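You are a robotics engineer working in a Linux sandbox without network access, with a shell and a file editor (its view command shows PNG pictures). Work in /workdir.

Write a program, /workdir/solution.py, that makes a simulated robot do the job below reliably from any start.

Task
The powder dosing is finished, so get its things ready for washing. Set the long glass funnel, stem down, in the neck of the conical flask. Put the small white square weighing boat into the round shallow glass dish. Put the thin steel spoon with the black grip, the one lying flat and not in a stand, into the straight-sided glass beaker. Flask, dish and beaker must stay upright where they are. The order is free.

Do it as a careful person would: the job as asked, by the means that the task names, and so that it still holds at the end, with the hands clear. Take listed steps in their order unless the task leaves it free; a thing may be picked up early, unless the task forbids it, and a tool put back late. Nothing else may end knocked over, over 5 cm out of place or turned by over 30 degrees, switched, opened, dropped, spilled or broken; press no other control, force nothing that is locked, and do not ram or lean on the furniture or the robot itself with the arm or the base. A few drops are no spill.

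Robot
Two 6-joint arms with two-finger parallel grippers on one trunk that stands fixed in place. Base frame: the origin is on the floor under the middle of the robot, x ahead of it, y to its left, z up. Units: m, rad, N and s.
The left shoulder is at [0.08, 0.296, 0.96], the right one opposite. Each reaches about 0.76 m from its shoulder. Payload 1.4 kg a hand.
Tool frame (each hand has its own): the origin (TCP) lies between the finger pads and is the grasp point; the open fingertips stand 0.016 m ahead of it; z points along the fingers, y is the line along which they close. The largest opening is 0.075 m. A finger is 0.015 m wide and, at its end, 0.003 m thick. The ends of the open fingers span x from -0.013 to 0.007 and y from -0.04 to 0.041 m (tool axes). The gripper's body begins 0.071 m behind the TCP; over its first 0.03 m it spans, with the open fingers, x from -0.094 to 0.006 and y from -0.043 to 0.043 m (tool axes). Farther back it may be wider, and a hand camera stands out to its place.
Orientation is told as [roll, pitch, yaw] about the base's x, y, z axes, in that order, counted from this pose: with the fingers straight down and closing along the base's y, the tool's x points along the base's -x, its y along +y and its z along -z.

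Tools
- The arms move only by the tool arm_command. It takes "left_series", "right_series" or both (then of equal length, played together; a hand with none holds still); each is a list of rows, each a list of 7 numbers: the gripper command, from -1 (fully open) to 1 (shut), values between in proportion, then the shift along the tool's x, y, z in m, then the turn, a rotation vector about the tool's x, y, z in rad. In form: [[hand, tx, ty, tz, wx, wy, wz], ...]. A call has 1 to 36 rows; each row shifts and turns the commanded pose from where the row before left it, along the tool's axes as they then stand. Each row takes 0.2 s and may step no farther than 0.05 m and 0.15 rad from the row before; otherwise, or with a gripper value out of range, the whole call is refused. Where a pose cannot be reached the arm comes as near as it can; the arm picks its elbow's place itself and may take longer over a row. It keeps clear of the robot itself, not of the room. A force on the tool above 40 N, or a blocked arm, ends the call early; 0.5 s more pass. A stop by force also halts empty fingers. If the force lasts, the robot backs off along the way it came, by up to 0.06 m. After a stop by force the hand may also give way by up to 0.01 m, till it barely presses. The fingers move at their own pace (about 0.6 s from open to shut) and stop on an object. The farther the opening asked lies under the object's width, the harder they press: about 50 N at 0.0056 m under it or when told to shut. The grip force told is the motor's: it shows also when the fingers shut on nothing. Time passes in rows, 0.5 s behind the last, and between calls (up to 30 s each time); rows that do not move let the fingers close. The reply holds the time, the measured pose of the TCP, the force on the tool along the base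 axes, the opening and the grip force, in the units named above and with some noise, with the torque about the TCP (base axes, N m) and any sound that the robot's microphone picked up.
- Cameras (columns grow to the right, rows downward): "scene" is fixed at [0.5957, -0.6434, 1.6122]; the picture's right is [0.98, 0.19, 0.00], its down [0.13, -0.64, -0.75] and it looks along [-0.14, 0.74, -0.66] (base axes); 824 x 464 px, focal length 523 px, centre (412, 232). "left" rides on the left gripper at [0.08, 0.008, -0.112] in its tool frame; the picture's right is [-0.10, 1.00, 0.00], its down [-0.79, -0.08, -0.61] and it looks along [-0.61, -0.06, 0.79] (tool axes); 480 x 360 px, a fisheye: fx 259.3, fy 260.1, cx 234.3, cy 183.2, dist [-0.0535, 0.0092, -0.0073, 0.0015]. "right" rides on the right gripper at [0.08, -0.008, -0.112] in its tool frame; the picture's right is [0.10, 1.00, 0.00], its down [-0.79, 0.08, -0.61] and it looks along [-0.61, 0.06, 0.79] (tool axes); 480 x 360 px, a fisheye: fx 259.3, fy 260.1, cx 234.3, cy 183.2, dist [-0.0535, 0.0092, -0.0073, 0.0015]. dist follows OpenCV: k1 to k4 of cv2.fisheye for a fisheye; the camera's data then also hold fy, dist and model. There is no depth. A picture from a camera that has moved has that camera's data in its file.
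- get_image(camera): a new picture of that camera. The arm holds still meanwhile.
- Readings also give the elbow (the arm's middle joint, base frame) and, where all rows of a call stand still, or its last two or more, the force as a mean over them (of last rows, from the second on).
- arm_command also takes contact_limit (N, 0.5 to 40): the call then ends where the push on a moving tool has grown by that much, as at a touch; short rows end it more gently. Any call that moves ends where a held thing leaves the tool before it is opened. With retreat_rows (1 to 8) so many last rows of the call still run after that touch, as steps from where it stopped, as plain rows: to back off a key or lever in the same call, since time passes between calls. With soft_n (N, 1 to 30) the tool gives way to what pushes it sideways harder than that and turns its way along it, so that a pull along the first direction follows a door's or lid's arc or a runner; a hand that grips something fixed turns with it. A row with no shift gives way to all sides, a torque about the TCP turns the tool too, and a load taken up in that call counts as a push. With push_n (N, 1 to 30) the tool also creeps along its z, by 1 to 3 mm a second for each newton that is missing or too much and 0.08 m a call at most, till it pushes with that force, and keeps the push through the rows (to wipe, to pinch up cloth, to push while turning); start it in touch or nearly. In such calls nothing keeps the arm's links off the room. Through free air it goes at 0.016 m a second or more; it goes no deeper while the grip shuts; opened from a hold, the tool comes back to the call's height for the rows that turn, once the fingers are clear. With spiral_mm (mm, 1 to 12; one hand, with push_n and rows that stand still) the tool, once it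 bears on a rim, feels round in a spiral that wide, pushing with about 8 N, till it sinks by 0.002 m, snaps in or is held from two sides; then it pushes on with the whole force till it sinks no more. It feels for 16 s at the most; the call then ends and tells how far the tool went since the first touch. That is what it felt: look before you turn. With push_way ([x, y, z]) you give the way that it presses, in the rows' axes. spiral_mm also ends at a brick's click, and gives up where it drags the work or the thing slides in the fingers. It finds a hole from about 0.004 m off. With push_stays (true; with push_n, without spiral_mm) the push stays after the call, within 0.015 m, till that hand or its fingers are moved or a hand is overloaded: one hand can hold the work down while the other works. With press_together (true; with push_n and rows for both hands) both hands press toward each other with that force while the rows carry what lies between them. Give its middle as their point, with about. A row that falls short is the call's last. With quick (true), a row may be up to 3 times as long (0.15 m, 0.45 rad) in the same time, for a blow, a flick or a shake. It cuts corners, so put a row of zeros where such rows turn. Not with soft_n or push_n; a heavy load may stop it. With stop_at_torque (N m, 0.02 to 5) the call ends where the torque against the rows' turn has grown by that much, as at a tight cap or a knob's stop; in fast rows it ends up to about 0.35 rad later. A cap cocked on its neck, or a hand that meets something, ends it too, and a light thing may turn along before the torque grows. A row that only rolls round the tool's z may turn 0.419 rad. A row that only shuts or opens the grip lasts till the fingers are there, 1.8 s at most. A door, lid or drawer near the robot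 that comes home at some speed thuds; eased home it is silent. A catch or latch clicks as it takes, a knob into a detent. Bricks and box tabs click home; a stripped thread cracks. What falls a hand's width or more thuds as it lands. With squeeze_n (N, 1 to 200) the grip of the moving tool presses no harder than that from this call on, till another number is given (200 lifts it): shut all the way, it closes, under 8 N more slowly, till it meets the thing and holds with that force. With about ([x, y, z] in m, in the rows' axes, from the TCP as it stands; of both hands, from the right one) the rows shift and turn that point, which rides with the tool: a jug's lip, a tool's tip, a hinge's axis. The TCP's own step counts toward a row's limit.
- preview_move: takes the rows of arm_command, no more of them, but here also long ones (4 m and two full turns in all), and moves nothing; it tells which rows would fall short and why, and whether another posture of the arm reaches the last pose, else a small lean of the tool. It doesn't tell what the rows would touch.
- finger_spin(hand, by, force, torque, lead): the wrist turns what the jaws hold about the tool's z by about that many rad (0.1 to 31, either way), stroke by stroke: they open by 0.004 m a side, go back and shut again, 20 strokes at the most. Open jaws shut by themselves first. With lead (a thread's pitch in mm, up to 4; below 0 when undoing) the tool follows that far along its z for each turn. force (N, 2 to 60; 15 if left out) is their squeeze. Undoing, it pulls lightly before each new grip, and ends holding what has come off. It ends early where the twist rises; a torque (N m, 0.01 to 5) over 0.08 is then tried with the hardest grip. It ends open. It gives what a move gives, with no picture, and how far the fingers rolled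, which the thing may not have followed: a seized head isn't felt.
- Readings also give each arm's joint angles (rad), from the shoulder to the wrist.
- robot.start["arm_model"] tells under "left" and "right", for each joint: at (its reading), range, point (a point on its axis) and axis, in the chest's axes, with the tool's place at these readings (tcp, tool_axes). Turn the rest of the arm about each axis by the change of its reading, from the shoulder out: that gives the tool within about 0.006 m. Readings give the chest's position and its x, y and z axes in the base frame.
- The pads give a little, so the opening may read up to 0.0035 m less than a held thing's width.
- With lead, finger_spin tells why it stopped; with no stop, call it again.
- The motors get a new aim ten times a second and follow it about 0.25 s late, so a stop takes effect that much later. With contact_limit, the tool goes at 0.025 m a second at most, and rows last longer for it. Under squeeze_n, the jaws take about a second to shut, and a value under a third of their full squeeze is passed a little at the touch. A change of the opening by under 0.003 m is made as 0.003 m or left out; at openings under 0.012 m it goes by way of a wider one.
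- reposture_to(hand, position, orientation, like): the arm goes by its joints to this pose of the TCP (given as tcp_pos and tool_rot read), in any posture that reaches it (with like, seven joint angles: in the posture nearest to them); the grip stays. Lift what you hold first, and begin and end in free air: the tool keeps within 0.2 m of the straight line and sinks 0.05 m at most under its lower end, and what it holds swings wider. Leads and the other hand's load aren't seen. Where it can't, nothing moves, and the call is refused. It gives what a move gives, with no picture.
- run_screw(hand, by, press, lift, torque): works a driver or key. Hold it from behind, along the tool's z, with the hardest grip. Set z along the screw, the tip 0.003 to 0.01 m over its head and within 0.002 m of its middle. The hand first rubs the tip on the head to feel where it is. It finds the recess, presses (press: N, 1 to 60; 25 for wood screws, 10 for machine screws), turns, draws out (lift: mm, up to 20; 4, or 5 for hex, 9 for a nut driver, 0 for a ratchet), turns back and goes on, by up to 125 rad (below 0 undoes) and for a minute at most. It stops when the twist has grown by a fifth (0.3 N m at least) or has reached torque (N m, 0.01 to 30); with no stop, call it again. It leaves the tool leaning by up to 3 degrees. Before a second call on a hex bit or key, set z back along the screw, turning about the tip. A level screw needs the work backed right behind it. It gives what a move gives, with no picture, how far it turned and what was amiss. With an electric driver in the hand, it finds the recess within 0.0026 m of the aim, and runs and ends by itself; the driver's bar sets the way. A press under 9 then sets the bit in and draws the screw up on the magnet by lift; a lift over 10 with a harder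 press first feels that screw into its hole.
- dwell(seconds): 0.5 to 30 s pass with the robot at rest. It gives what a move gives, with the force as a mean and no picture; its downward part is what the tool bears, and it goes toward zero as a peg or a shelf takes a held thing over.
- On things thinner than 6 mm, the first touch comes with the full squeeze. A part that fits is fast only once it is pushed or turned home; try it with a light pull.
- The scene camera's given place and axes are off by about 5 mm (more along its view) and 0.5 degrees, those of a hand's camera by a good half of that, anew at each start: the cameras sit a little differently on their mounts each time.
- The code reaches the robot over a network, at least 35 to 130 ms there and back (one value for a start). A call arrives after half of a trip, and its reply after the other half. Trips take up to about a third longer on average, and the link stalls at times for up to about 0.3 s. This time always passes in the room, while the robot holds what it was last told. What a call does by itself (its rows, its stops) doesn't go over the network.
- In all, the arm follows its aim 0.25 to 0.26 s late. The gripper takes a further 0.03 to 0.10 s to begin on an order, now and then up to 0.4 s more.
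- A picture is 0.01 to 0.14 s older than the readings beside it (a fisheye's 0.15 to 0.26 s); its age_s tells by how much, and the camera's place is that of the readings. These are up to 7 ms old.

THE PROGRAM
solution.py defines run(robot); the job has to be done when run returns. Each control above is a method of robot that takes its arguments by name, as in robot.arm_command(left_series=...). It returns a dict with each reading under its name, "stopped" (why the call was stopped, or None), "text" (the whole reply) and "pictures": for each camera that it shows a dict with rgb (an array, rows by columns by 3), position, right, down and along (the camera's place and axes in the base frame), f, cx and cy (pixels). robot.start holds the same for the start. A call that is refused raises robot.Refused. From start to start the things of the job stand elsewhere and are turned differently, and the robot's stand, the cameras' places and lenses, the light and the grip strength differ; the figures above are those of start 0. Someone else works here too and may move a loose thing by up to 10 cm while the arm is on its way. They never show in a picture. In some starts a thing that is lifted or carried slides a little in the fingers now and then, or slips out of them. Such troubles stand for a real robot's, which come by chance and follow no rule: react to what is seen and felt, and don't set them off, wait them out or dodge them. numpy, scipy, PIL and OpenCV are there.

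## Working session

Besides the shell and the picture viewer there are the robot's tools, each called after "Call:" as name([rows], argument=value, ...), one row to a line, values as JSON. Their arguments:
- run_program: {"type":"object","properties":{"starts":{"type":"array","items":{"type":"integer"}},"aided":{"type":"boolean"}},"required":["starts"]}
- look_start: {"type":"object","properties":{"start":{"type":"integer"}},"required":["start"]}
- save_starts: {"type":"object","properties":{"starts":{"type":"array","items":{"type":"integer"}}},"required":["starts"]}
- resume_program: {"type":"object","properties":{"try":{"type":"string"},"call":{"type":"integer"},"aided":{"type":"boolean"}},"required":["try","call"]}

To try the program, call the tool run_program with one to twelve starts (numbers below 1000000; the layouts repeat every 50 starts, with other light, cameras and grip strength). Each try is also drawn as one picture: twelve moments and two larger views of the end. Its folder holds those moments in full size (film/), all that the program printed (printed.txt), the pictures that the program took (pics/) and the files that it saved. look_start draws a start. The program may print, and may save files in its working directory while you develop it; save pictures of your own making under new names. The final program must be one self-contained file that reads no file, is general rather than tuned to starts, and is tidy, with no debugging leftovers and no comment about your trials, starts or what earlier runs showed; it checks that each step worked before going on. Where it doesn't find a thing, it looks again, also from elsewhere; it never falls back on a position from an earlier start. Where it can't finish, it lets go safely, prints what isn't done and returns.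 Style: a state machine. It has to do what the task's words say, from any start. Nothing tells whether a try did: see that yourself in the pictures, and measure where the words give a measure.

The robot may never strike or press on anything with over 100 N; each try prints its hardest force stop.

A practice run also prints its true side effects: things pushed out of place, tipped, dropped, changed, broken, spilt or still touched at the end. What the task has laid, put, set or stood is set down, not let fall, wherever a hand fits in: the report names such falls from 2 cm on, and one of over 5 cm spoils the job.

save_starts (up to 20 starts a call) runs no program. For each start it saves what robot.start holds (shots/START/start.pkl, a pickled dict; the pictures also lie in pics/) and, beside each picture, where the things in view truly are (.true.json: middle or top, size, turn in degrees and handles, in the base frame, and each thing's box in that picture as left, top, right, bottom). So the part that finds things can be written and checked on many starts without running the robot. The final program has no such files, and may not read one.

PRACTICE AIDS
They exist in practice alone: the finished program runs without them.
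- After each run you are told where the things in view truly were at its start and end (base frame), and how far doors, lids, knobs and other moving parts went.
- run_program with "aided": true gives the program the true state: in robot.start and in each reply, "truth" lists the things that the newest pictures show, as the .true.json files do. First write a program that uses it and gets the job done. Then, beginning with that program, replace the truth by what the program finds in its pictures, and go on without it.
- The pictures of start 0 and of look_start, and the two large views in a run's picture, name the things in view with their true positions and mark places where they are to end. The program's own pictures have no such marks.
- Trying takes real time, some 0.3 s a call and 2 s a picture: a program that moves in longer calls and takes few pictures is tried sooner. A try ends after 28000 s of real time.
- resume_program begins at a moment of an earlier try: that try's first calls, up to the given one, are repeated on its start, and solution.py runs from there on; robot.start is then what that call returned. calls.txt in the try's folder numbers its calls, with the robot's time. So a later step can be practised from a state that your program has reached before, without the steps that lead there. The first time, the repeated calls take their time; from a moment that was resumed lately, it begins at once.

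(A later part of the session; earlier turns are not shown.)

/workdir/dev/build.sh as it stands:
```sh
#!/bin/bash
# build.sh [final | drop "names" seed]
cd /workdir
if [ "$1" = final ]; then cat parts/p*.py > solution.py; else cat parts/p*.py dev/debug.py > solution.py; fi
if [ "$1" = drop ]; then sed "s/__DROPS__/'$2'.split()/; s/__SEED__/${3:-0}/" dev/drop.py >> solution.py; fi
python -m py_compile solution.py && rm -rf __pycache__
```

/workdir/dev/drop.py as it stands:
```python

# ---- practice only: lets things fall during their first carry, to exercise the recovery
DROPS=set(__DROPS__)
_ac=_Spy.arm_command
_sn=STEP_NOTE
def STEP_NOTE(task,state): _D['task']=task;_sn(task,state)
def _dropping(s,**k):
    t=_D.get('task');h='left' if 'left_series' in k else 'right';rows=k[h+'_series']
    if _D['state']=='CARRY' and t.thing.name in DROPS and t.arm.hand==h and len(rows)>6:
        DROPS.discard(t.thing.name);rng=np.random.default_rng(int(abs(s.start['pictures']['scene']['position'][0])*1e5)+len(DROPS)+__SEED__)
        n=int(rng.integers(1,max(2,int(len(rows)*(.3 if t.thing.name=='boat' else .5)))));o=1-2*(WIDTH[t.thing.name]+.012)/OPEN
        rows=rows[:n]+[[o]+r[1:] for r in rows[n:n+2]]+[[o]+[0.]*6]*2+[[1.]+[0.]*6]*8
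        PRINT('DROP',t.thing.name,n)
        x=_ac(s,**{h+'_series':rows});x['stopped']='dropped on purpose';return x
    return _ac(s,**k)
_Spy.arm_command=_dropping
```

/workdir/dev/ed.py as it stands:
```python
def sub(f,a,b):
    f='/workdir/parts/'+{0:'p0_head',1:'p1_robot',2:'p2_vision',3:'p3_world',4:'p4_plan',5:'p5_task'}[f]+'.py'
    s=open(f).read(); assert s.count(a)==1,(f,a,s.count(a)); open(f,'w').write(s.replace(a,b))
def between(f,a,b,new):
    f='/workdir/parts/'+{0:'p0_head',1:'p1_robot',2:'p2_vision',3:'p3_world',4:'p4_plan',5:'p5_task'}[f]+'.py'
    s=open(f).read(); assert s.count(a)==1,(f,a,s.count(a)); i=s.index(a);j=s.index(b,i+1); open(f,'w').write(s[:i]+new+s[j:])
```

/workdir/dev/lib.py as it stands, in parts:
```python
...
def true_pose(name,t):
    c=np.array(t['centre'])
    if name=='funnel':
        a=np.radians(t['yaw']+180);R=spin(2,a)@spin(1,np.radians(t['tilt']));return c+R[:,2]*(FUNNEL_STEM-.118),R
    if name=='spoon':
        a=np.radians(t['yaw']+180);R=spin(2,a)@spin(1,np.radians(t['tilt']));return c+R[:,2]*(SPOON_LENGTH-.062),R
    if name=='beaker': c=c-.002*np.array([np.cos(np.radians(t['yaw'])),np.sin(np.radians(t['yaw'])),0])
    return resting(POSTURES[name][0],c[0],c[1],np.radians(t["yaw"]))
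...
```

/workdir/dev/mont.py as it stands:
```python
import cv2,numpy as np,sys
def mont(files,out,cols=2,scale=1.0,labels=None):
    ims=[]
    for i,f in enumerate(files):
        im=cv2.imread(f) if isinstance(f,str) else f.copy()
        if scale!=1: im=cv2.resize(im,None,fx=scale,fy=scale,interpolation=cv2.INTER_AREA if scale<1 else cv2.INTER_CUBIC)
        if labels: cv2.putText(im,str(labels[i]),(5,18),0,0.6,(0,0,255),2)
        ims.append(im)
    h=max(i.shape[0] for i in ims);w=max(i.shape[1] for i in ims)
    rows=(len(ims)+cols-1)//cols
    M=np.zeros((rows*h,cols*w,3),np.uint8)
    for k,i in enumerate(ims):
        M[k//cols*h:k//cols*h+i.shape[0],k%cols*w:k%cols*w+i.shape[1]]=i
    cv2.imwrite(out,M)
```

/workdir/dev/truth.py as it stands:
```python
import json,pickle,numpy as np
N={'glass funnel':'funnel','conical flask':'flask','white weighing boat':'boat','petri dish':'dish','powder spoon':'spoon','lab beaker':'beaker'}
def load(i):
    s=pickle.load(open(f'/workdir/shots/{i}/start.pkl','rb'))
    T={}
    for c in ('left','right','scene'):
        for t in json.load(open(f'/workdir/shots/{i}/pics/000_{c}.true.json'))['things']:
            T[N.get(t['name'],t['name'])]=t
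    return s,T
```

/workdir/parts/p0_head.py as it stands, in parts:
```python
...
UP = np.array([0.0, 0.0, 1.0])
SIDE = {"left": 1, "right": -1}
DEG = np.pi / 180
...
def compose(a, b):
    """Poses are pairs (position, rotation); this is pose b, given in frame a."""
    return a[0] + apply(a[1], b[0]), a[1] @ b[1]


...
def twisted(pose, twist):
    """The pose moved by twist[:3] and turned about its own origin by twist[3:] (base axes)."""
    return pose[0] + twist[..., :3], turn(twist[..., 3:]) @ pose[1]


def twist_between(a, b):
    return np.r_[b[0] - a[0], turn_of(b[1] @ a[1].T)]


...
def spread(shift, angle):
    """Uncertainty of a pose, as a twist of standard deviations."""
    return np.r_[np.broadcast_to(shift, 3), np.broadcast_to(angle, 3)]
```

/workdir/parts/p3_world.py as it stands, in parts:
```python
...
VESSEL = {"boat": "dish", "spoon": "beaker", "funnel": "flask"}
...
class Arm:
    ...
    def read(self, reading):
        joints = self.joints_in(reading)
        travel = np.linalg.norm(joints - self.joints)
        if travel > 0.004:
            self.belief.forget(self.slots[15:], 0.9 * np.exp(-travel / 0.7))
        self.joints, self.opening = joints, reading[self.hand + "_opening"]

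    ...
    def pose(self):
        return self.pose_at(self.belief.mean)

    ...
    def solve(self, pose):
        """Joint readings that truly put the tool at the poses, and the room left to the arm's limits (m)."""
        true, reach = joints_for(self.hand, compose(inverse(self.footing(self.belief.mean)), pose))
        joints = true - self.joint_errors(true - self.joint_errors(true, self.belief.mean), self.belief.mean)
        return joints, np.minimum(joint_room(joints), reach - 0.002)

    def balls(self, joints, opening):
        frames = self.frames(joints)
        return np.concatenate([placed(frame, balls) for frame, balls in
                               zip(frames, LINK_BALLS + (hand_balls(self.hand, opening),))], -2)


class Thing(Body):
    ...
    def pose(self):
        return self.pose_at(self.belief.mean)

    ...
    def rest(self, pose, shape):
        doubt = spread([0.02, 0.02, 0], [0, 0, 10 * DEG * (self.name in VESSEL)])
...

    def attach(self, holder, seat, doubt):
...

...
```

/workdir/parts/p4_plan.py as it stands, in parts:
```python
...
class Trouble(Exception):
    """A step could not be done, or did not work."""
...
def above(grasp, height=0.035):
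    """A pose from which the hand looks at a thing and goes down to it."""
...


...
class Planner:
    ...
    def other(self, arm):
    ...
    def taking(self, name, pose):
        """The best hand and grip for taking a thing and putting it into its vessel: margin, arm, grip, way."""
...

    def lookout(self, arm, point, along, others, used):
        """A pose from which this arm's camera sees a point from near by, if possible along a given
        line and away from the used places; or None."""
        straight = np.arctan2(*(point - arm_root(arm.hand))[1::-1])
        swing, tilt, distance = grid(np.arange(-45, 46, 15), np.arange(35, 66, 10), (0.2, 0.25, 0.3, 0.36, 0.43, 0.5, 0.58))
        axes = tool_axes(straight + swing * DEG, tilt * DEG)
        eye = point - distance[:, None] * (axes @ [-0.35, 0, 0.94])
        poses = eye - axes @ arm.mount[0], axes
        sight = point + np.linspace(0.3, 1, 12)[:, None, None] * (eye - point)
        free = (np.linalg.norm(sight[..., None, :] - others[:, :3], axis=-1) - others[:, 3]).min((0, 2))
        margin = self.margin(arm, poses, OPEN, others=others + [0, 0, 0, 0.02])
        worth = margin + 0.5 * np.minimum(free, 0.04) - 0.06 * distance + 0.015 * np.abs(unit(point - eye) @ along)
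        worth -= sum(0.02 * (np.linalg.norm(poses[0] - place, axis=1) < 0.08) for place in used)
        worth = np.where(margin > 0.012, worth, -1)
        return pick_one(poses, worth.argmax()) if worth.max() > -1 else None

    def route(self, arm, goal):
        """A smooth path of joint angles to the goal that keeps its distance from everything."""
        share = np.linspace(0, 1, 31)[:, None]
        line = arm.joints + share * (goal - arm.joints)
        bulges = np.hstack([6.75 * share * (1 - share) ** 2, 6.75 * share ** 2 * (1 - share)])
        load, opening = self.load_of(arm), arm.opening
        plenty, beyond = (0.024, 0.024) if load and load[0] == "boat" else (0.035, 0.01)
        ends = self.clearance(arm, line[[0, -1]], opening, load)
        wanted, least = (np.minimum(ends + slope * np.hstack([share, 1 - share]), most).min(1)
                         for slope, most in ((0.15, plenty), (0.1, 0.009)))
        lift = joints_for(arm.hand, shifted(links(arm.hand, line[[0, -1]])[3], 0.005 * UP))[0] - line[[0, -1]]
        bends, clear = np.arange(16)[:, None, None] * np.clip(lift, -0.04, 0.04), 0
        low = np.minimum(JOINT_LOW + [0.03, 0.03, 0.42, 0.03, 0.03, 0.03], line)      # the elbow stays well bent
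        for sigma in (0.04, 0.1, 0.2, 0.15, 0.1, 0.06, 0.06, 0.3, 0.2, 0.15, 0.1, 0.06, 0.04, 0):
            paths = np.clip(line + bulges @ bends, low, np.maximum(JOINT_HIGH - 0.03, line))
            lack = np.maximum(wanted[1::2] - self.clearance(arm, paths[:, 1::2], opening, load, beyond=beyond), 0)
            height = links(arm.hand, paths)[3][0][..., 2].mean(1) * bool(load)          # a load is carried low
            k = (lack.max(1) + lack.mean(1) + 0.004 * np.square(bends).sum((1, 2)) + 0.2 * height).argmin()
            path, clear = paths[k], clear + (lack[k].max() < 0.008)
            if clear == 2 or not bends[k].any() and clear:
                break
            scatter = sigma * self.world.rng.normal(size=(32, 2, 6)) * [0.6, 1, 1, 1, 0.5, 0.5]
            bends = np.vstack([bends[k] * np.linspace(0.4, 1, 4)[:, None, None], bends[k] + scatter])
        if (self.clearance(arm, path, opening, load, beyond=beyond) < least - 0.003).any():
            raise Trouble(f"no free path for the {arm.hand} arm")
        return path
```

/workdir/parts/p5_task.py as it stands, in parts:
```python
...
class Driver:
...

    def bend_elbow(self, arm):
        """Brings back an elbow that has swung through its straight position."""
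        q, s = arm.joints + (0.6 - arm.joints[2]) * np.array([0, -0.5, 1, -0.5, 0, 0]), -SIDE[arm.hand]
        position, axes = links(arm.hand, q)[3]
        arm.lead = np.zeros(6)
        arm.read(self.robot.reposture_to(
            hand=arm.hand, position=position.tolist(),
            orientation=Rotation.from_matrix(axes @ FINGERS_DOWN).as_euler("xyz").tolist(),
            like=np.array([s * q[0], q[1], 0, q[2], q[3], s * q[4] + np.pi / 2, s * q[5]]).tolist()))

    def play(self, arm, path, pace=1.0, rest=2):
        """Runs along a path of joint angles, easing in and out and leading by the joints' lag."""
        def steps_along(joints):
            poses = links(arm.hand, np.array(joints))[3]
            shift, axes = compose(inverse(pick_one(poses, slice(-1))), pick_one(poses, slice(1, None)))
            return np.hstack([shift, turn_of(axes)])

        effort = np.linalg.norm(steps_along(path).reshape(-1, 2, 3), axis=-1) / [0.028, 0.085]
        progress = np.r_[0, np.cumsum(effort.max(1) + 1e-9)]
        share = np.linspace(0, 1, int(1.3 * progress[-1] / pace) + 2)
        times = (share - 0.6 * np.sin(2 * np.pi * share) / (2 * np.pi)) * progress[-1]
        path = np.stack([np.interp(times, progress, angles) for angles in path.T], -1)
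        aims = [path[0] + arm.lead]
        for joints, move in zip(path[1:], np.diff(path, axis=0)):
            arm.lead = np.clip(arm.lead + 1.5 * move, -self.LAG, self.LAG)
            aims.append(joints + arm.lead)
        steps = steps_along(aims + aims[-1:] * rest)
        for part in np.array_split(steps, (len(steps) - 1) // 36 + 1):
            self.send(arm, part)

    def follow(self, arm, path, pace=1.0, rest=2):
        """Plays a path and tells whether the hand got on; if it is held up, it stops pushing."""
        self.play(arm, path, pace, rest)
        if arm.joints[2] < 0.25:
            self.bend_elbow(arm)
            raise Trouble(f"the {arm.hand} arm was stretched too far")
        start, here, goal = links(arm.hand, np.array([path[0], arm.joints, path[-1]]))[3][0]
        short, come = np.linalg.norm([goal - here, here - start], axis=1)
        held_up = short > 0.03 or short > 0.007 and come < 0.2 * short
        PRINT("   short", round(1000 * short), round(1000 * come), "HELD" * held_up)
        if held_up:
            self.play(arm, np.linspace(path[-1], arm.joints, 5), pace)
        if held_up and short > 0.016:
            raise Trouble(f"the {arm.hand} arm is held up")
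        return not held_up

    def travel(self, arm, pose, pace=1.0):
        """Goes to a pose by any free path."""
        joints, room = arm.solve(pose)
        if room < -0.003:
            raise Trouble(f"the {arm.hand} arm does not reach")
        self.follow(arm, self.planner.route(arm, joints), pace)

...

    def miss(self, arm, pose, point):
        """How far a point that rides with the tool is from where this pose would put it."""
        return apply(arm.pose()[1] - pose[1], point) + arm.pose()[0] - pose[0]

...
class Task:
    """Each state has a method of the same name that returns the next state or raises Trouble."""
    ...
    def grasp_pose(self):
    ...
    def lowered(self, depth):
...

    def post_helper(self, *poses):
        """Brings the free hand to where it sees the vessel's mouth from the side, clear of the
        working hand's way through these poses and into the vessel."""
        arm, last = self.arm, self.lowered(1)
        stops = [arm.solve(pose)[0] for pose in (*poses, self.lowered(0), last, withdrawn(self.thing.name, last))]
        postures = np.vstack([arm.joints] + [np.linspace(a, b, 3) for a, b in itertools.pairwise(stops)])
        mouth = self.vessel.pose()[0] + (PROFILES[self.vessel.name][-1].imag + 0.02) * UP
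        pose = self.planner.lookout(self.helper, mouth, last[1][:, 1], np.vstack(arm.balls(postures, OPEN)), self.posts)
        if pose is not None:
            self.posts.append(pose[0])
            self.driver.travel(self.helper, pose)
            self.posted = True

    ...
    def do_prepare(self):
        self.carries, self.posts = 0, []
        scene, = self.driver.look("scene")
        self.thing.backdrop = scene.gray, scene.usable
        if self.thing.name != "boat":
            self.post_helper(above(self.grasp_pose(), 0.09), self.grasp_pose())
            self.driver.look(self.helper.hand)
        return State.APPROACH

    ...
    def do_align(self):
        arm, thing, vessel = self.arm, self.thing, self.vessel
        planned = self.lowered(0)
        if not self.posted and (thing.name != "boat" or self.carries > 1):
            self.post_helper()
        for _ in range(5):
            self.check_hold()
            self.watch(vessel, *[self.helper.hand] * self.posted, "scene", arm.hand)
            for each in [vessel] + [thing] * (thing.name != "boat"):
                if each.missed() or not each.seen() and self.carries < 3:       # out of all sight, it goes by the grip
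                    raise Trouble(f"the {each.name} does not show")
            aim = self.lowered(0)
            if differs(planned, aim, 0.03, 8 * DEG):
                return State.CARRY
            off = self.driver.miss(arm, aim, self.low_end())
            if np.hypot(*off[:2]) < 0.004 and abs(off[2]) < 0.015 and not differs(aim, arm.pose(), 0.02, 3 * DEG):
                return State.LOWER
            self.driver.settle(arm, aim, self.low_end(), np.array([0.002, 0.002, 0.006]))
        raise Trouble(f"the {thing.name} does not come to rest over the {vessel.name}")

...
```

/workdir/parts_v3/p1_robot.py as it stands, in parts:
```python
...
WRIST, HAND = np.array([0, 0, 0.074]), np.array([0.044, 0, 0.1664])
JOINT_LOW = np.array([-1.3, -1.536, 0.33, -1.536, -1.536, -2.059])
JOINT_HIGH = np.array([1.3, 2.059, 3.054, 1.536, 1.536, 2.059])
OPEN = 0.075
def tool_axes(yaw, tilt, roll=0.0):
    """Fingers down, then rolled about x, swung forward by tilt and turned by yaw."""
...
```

```bash
cd /workdir/dev; cat > e_.py <<'E'
from ed import *
between(5,"    def bend_elbow(self, arm):","    def play(","")
sub(5,'''        if arm.joints[2] < 0.25:
            self.bend_elbow(arm)
            raise Trouble(f"the {arm.hand} arm was stretched too far")
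''','')
between(5,"    def travel(self, arm, pose, pace=1.0):","    def miss(",'''    def join(self, arm, path):
        """The path, eased so that it begins where the arm is."""
        return path + np.linspace(1, 0, len(path))[:, None] * (arm.joints - path[0])

    def travel(self, arm, pose, pace=1.0):
        """Goes to a pose by any free path."""
        joints, room = arm.solve(pose)
        if room < -0.003:
            raise Trouble(f"the {arm.hand} arm does not reach")
        path = self.planner.route(arm, joints)
        halt = max(np.flatnonzero(path[:, 2] > 0.8), default=0)
        if halt > 3 and joints[2] < 0.7:              # an elbow that overshoots its straight position stays locked
            self.follow(arm, path[:halt + 1], pace)
            path = self.join(arm, path[halt:])
        self.follow(arm, path, pace)

    def glide(self, arm, pose, pace=0.4):
        """Goes straight to a pose near by; tells whether the hand got on."""
        poses = twisted(arm.pose(), np.linspace(0, 1, 9)[:, None] * twist_between(arm.pose(), pose))
        return self.follow(arm, np.clip(self.join(arm, arm.solve(poses)[0]), JOINT_LOW, JOINT_HIGH), pace, 3)

''')
sub(1,"JOINT_LOW = np.array([-1.3, -1.536, 0.33,","JOINT_LOW = np.array([-1.3, -1.536, 0.38,")
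sub(4,"JOINT_LOW + [0.03, 0.03, 0.42, 0.03, 0.03, 0.03]","JOINT_LOW + [0.03, 0.03, 0.4, 0.03, 0.03, 0.03]")
E
python e_.py; ./build.sh; cat sm.py; cat t24b.py | head -40
```

```text
"""summary of runs: python sm.py PREFIX"""
import sys,glob,re,numpy as np
for d in sorted(glob.glob(f'/workdir/runs/{sys.argv[1]}*'),key=lambda d:int(d.split('start')[1])):
    L=open(d+'/log.txt').read().split('\n');out=[];st=''
    for l in L:
        if l.startswith('=='): st=l.split()[1]; 
        m=re.search(r'(spo|fun|boa) tip\[(.*?)\] err\[(.*?)\] tilt (\S+)',l)
        if m and st=='ALIGN': last=m
        if l.startswith('== LOWER'):
            try: out.append(f"{last[1]} tip{[int(float(x)) for x in last[2].split()]} err{[int(float(x)) for x in last[3].split()]} {last[4]}".replace(', ',','))
            except Exception: pass
    print(d.split('/')[-1][4:],' | '.join(out),'| T',sum(l.startswith('TROUBLE') for l in L),'C',sum(l.startswith('== CARRY') for l in L))
import lib,sys
from lib import *
class R: pass
for i in (0,9,13,31):
    R.start,T=load(i);W=World(R);P=Planner(W)
    for n,t in W.things.items(): t.rest(true_pose(n,T[n]),n)
    for n,post,yaw in (('spoon',3,20),('spoon',2,-20),('spoon',2,160),('spoon',2,90),('spoon',0,-100),('spoon',0,180),('funnel',0,180)):
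        t=W.things[n];old=t.pose();t0=time.time()
        c=old[0]-(.05*old[1][:,2] if yaw>100 or yaw<-100 else 0)
        if i==31 and post==3: c=[.603,-.072]
        t.rest(resting(POSTURES[n][post],c[0],c[1],yaw*DEG),n)
        m=P.taking(n,t.pose())[0];r=P.relaying(t);s=f'{i} {n} {POSTURES[n][post][2]} {yaw}: direct {m*1000:.0f} relay {r[0]*1000:.0f}'
        if r[1]:
            w,m,p=P.laying(r[1],n,STEM[n],r[2],NOBODY)
            q=compose(p,inverse(r[2]));z=q[1][:,2];y=np.arctan2(z[1],z[0]);g=compose(t.pose(),r[2])
            s+=f' {r[1].hand} z{g[1][:,2].round(1)} to {q[0].round(2)} yaw {y/DEG:.0f} tilt {np.degrees(np.arccos(z[2])):.0f} z{p[1][:,2].round(1)} then {P.taking(n,resting(POSTURES[n][0],q[0][0],q[0][1],y))[0]*1000:.0f}'
        print(s,round(time.time()-t0,1),flush=True);t.rest(old,n)
```

```bash
cd /workdir/dev; cat > t41.py <<'E'
import lib,sys
from lib import *
class R:
    class Refused(Exception): pass
for i in range(int(sys.argv[1]),int(sys.argv[2])):
    R.start,T=load(i);K=Task(R);W=K.world;P=K.planner
    for n,t in W.things.items(): t.rest(true_pose(n,T[n]),n)
    for a in W.arms.values(): a.joints=a.solve((np.array([0.3,0.3*SIDE[a.hand],1.12]),tool_axes(0.,35*DEG)))[0]
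    s=f'{i:2d}'
    for n in VESSEL:
        K.thing,K.vessel=W.things[n],W.things[VESSEL[n]];m,K.arm,K.grip,K.way=P.taking(n,K.thing.pose());K.helper=P.other(K.arm);K.posts=[]
        got=[];K.driver.travel=lambda arm,pose:got.append(pose)
        e=min(K.arm.solve(p)[0][2] for p in (K.lowered(0),K.lowered(1),K.grasp_pose()))
        s+=f' | {n[:3]} {K.arm.hand[0]} m{m*1000:2.0f} e{e:.2f}'
        if n!='boat':
            K.post_helper(above(K.grasp_pose(),.09),K.grasp_pose())
            s+=f" d{np.linalg.norm(compose(got[0],K.helper.mount)[0]-K.vessel.pose()[0]-.12*UP):.2f}" if got else ' NONE '
        v=K.vessel.pose()[0];K.thing.attach(K.vessel,({'boat':.004,'spoon':.11,'funnel':.146}[n]*UP,np.eye(3)),spread(.001,.001))
    print(s,flush=True)
E
python t41.py 0 20 > /tmp/a & python t41.py 20 40 > /tmp/b; wait; cat /tmp/a /tmp/b
```

```text
 0 | boa l m20 e1.42 | spo r m15 e0.95 d0.58 | fun l m14 e0.73 d0.37
 1 | boa l m20 e1.55 | spo r m19 e1.24 d0.30 | fun l m14 e0.75 d0.37
 2 | boa l m20 e1.38 | spo r m20 e1.07 d0.43 | fun l m15 e0.86 d0.37
 3 | boa l m20 e0.85 | spo r m16 e1.07 d0.30 | fun l m15 e1.05 d0.31
 4 | boa l m20 e1.05 | spo r m15 e0.95 d0.58 | fun l m14 e0.78 d0.31
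 5 | boa l m20 e1.04 | spo r m 9 e0.92 d0.50 | fun r m14 e0.84 d0.59
 6 | boa l m20 e1.20 | spo r m20 e1.07 d0.43 | fun l m15 e1.00 d0.31
 7 | boa l m20 e1.42 | spo r m19 e1.07 d0.36 | fun l m14 e0.76 d0.44
 8 | boa l m18 e1.57 | spo r m15 e1.08 d0.50 | fun l m15 e0.92 d0.31
 9 | boa l m20 e1.58 | spo r m 7 e1.45 d0.50 | fun r m15 e1.05 d0.59
10 | boa l m20 e0.83 | spo r m18 e1.22 d0.30 | fun l m14 e0.80 d0.44
11 | boa l m20 e1.40 | spo r m19 e1.02 d0.50 | fun r m14 e0.86 d0.59
12 | boa l m20 e1.31 | spo r m16 e1.04 d0.43 | fun l m14 e0.89 d0.44
13 | boa l m13 e0.74 | spo r m14 e0.97 d0.50 | fun r m14 e0.93 d0.51
14 | boa l m20 e1.31 | spo r m19 e1.04 d0.43 | fun l m13 e0.71 d0.37
15 | boa l m20 e1.21 | spo r m17 e1.01 d0.58 | fun r m14 e0.93 d0.59
16 | boa l m20 e1.63 | spo r m13 e1.00 d0.58 | fun l m15 e0.93 d0.31
17 | boa l m20 e1.40 | spo r m 1 e1.24 d0.43 | fun l m14 e0.93 d0.31
18 | boa l m20 e1.42 | spo r m19 e1.04 d0.50 | fun l m14 e1.11 d0.31
19 | boa l m20 e1.47 | spo r m16 e1.18 d0.50 | fun r m15 e1.05 d0.51
20 | boa l m20 e1.03 | spo r m 8 e0.98 d0.58 | fun l m14 e0.87 d0.44
21 | boa l m20 e1.28 | spo r m 9 e0.92 d0.43 | fun r m14 e0.93 d0.51
22 | boa l m20 e1.54 | spo r m14 e1.15 d0.58 | fun r m14 e1.03 d0.51
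23 | boa l m20 e1.64 | spo r m18 e1.10 d0.50 | fun l m15 e0.80 d0.31
24 | boa l m20 e1.04 | spo r m11 e0.92 d0.50 | fun r m13 e0.72 d0.51
25 | boa l m20 e1.44 | spo r m 7 e0.86 d0.50 | fun l m14 e0.86 d0.37
26 | boa l m20 e0.94 | spo r m15 e0.95 d0.58 | fun l m14 e0.99 d0.31
27 | boa l m20 e1.21 | spo r m14 e1.01 d0.58 | fun r m14 e0.81 d0.51
28 | boa l m20 e1.06 | spo r m 9 e0.92 d0.58 | fun r m14 e0.86 d0.59
29 | boa l m18 e1.43 | spo r m10 e1.05 d0.58 | fun l m15 e1.05 d0.31
30 | boa l m20 e0.92 | spo r m13 e1.12 d0.50 | fun l m15 e0.93 d0.31
31 | boa l m20 e1.02 | spo r m15 e0.95 d0.43 | fun l m14 e0.99 d0.31
32 | boa l m19 e1.40 | spo r m 8 e0.93 d0.58 | fun l m14 e1.03 d0.37
33 | boa l m11 e1.47 | spo r m20 e1.11 d0.58 | fun r m14 e0.91 d0.51
34 | boa l m20 e1.63 | spo r m 8 e1.25 d0.43 | fun r m15 e1.05 d0.51
35 | boa l m20 e1.42 | spo r m12 e1.10 d0.58 | fun l m15 e1.05 d0.31
36 | boa l m20 e1.05 | spo r m 9 e0.92 d0.50 | fun l m14 e0.93 d0.31
37 | boa l m20 e1.27 | spo r m12 e1.35 d0.30 | fun l m14 e0.91 d0.31
38 | boa l m20 e1.31 | spo r m19 e1.07 d0.58 | fun r m15 e1.05 d0.59
39 | boa l m20 e1.18 | spo r m20 e1.07 d0.43 | fun l m15 e0.93 d0.37
```

```bash
cd /workdir/dev; sed -i 's/- 0.06 \* distance + 0.015/- 0.1 * distance + 0.015/' ../parts/p4_plan.py; python - <<'E'
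s=open('t41.py').read()
s=s.replace("        v=K.vessel","""            j=K.arm.joints;K.arm.joints=K.arm.solve(K.lowered(0))[0];got.clear();K.posts=[];K.post_helper();K.arm.joints=j
            s+=f"/{np.linalg.norm(compose(got[0],K.helper.mount)[0]-K.vessel.pose()[0]-.12*UP):.2f}" if got else ' NONE '
        v=K.vessel""").replace("m{m*1000:2.0f} e{e:.2f}'","'").replace("s+=f' | {n[:3]} {K.arm.hand[0]} '","s+=f' {K.arm.hand[0]}'")
open('t41.py','w').write(s)
E
python t41.py 0 20 > /tmp/a & python t41.py 20 40 > /tmp/b; wait; paste /tmp/a /tmp/b
```

```text
 0 l r d0.43/0.30 l d0.37/0.37	20 l r d0.58/0.36 l d0.37/0.37
 1 l r d0.30/0.30 l d0.37/0.37	21 l r d0.43/0.36 r d0.44/0.31
 2 l r d0.43/0.30 l d0.37/0.37	22 l r d0.43/0.30 r d0.51/0.37
 3 l r d0.30/0.30 l d0.27/0.27	23 l r d0.50/0.43 l d0.31/0.31
 4 l r d0.50/0.30 l d0.31/0.31	24 l r d0.50/0.36 r d0.44/0.37
 5 l r d0.50/0.50 r d0.59/0.37	25 l r d0.36/0.30 l d0.37/0.37
 6 l r d0.43/0.43 l d0.31/0.31	26 l r d0.43/0.30 l d0.31/0.31
 7 l r d0.30/0.30 l d0.37/0.37	27 l r d0.36/0.30 r d0.51/0.37
 8 l r d0.50/0.30 l d0.31/0.31	28 l r d0.43/0.43 r d0.44/0.37
 9 l r d0.50/0.36 r d0.37/0.31	29 l r d0.36/0.30 l d0.31/0.31
10 l r d0.30/0.30 l d0.44/0.37	30 l r d0.50/0.50 l d0.31/0.31
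11 l r d0.50/0.50 r d0.51/0.51	31 l r d0.43/0.30 l d0.26/0.26
12 l r d0.43/0.43 l d0.44/0.37	32 l r d0.36/0.30 l d0.37/0.37
13 l r d0.43/0.36 r d0.51/0.37	33 l r d0.43/0.36 r d0.51/0.37
14 l r d0.43/0.30 l d0.37/0.37	34 l r d0.43/0.43 r d0.51/0.37
15 l r d0.50/0.43 r d0.51/0.51	35 l r d0.36/0.30 l d0.26/0.26
16 l r d0.43/0.30 l d0.31/0.31	36 l r d0.50/0.50 l d0.31/0.31
17 l r d0.43/0.36 l d0.31/0.31	37 l r d0.30/0.30 l d0.31/0.31
18 l r d0.50/0.30 l d0.31/0.31	38 l r d0.43/0.36 r d0.59/0.37
19 l r d0.50/0.43 r d0.44/0.37	39 l r d0.43/0.36 l d0.37/0.37
```

```bash
cd /workdir/dev; cat > e_.py <<'E'
from ed import *
sub(4,"def lookout(self, arm, point, along, others, used):","def lookout(self, arm, point, along, others, used, farthest):")
sub(4,"worth = np.where(margin > 0.012, worth, -1)","worth = np.where((margin > 0.012) & (distance <= farthest), worth, -1)")
sub(5,"def post_helper(self, *poses):","def post_helper(self, farthest, *poses):")
sub(5,"        pose = self.planner.lookout(self.helper, mouth, last[1][:, 1], np.vstack(arm.balls(postures, OPEN)), self.posts)",
"        swept = np.vstack(arm.balls(postures, OPEN))\n        pose = self.planner.lookout(self.helper, mouth, last[1][:, 1], swept, self.posts, farthest)")
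sub(5,"self.post_helper(above(","self.post_helper(0.45, above(")
sub(5,"            self.post_helper()\n","            self.post_helper(0.6)\n")
E
python e_.py; ./build.sh
```

```text
(no output)
```

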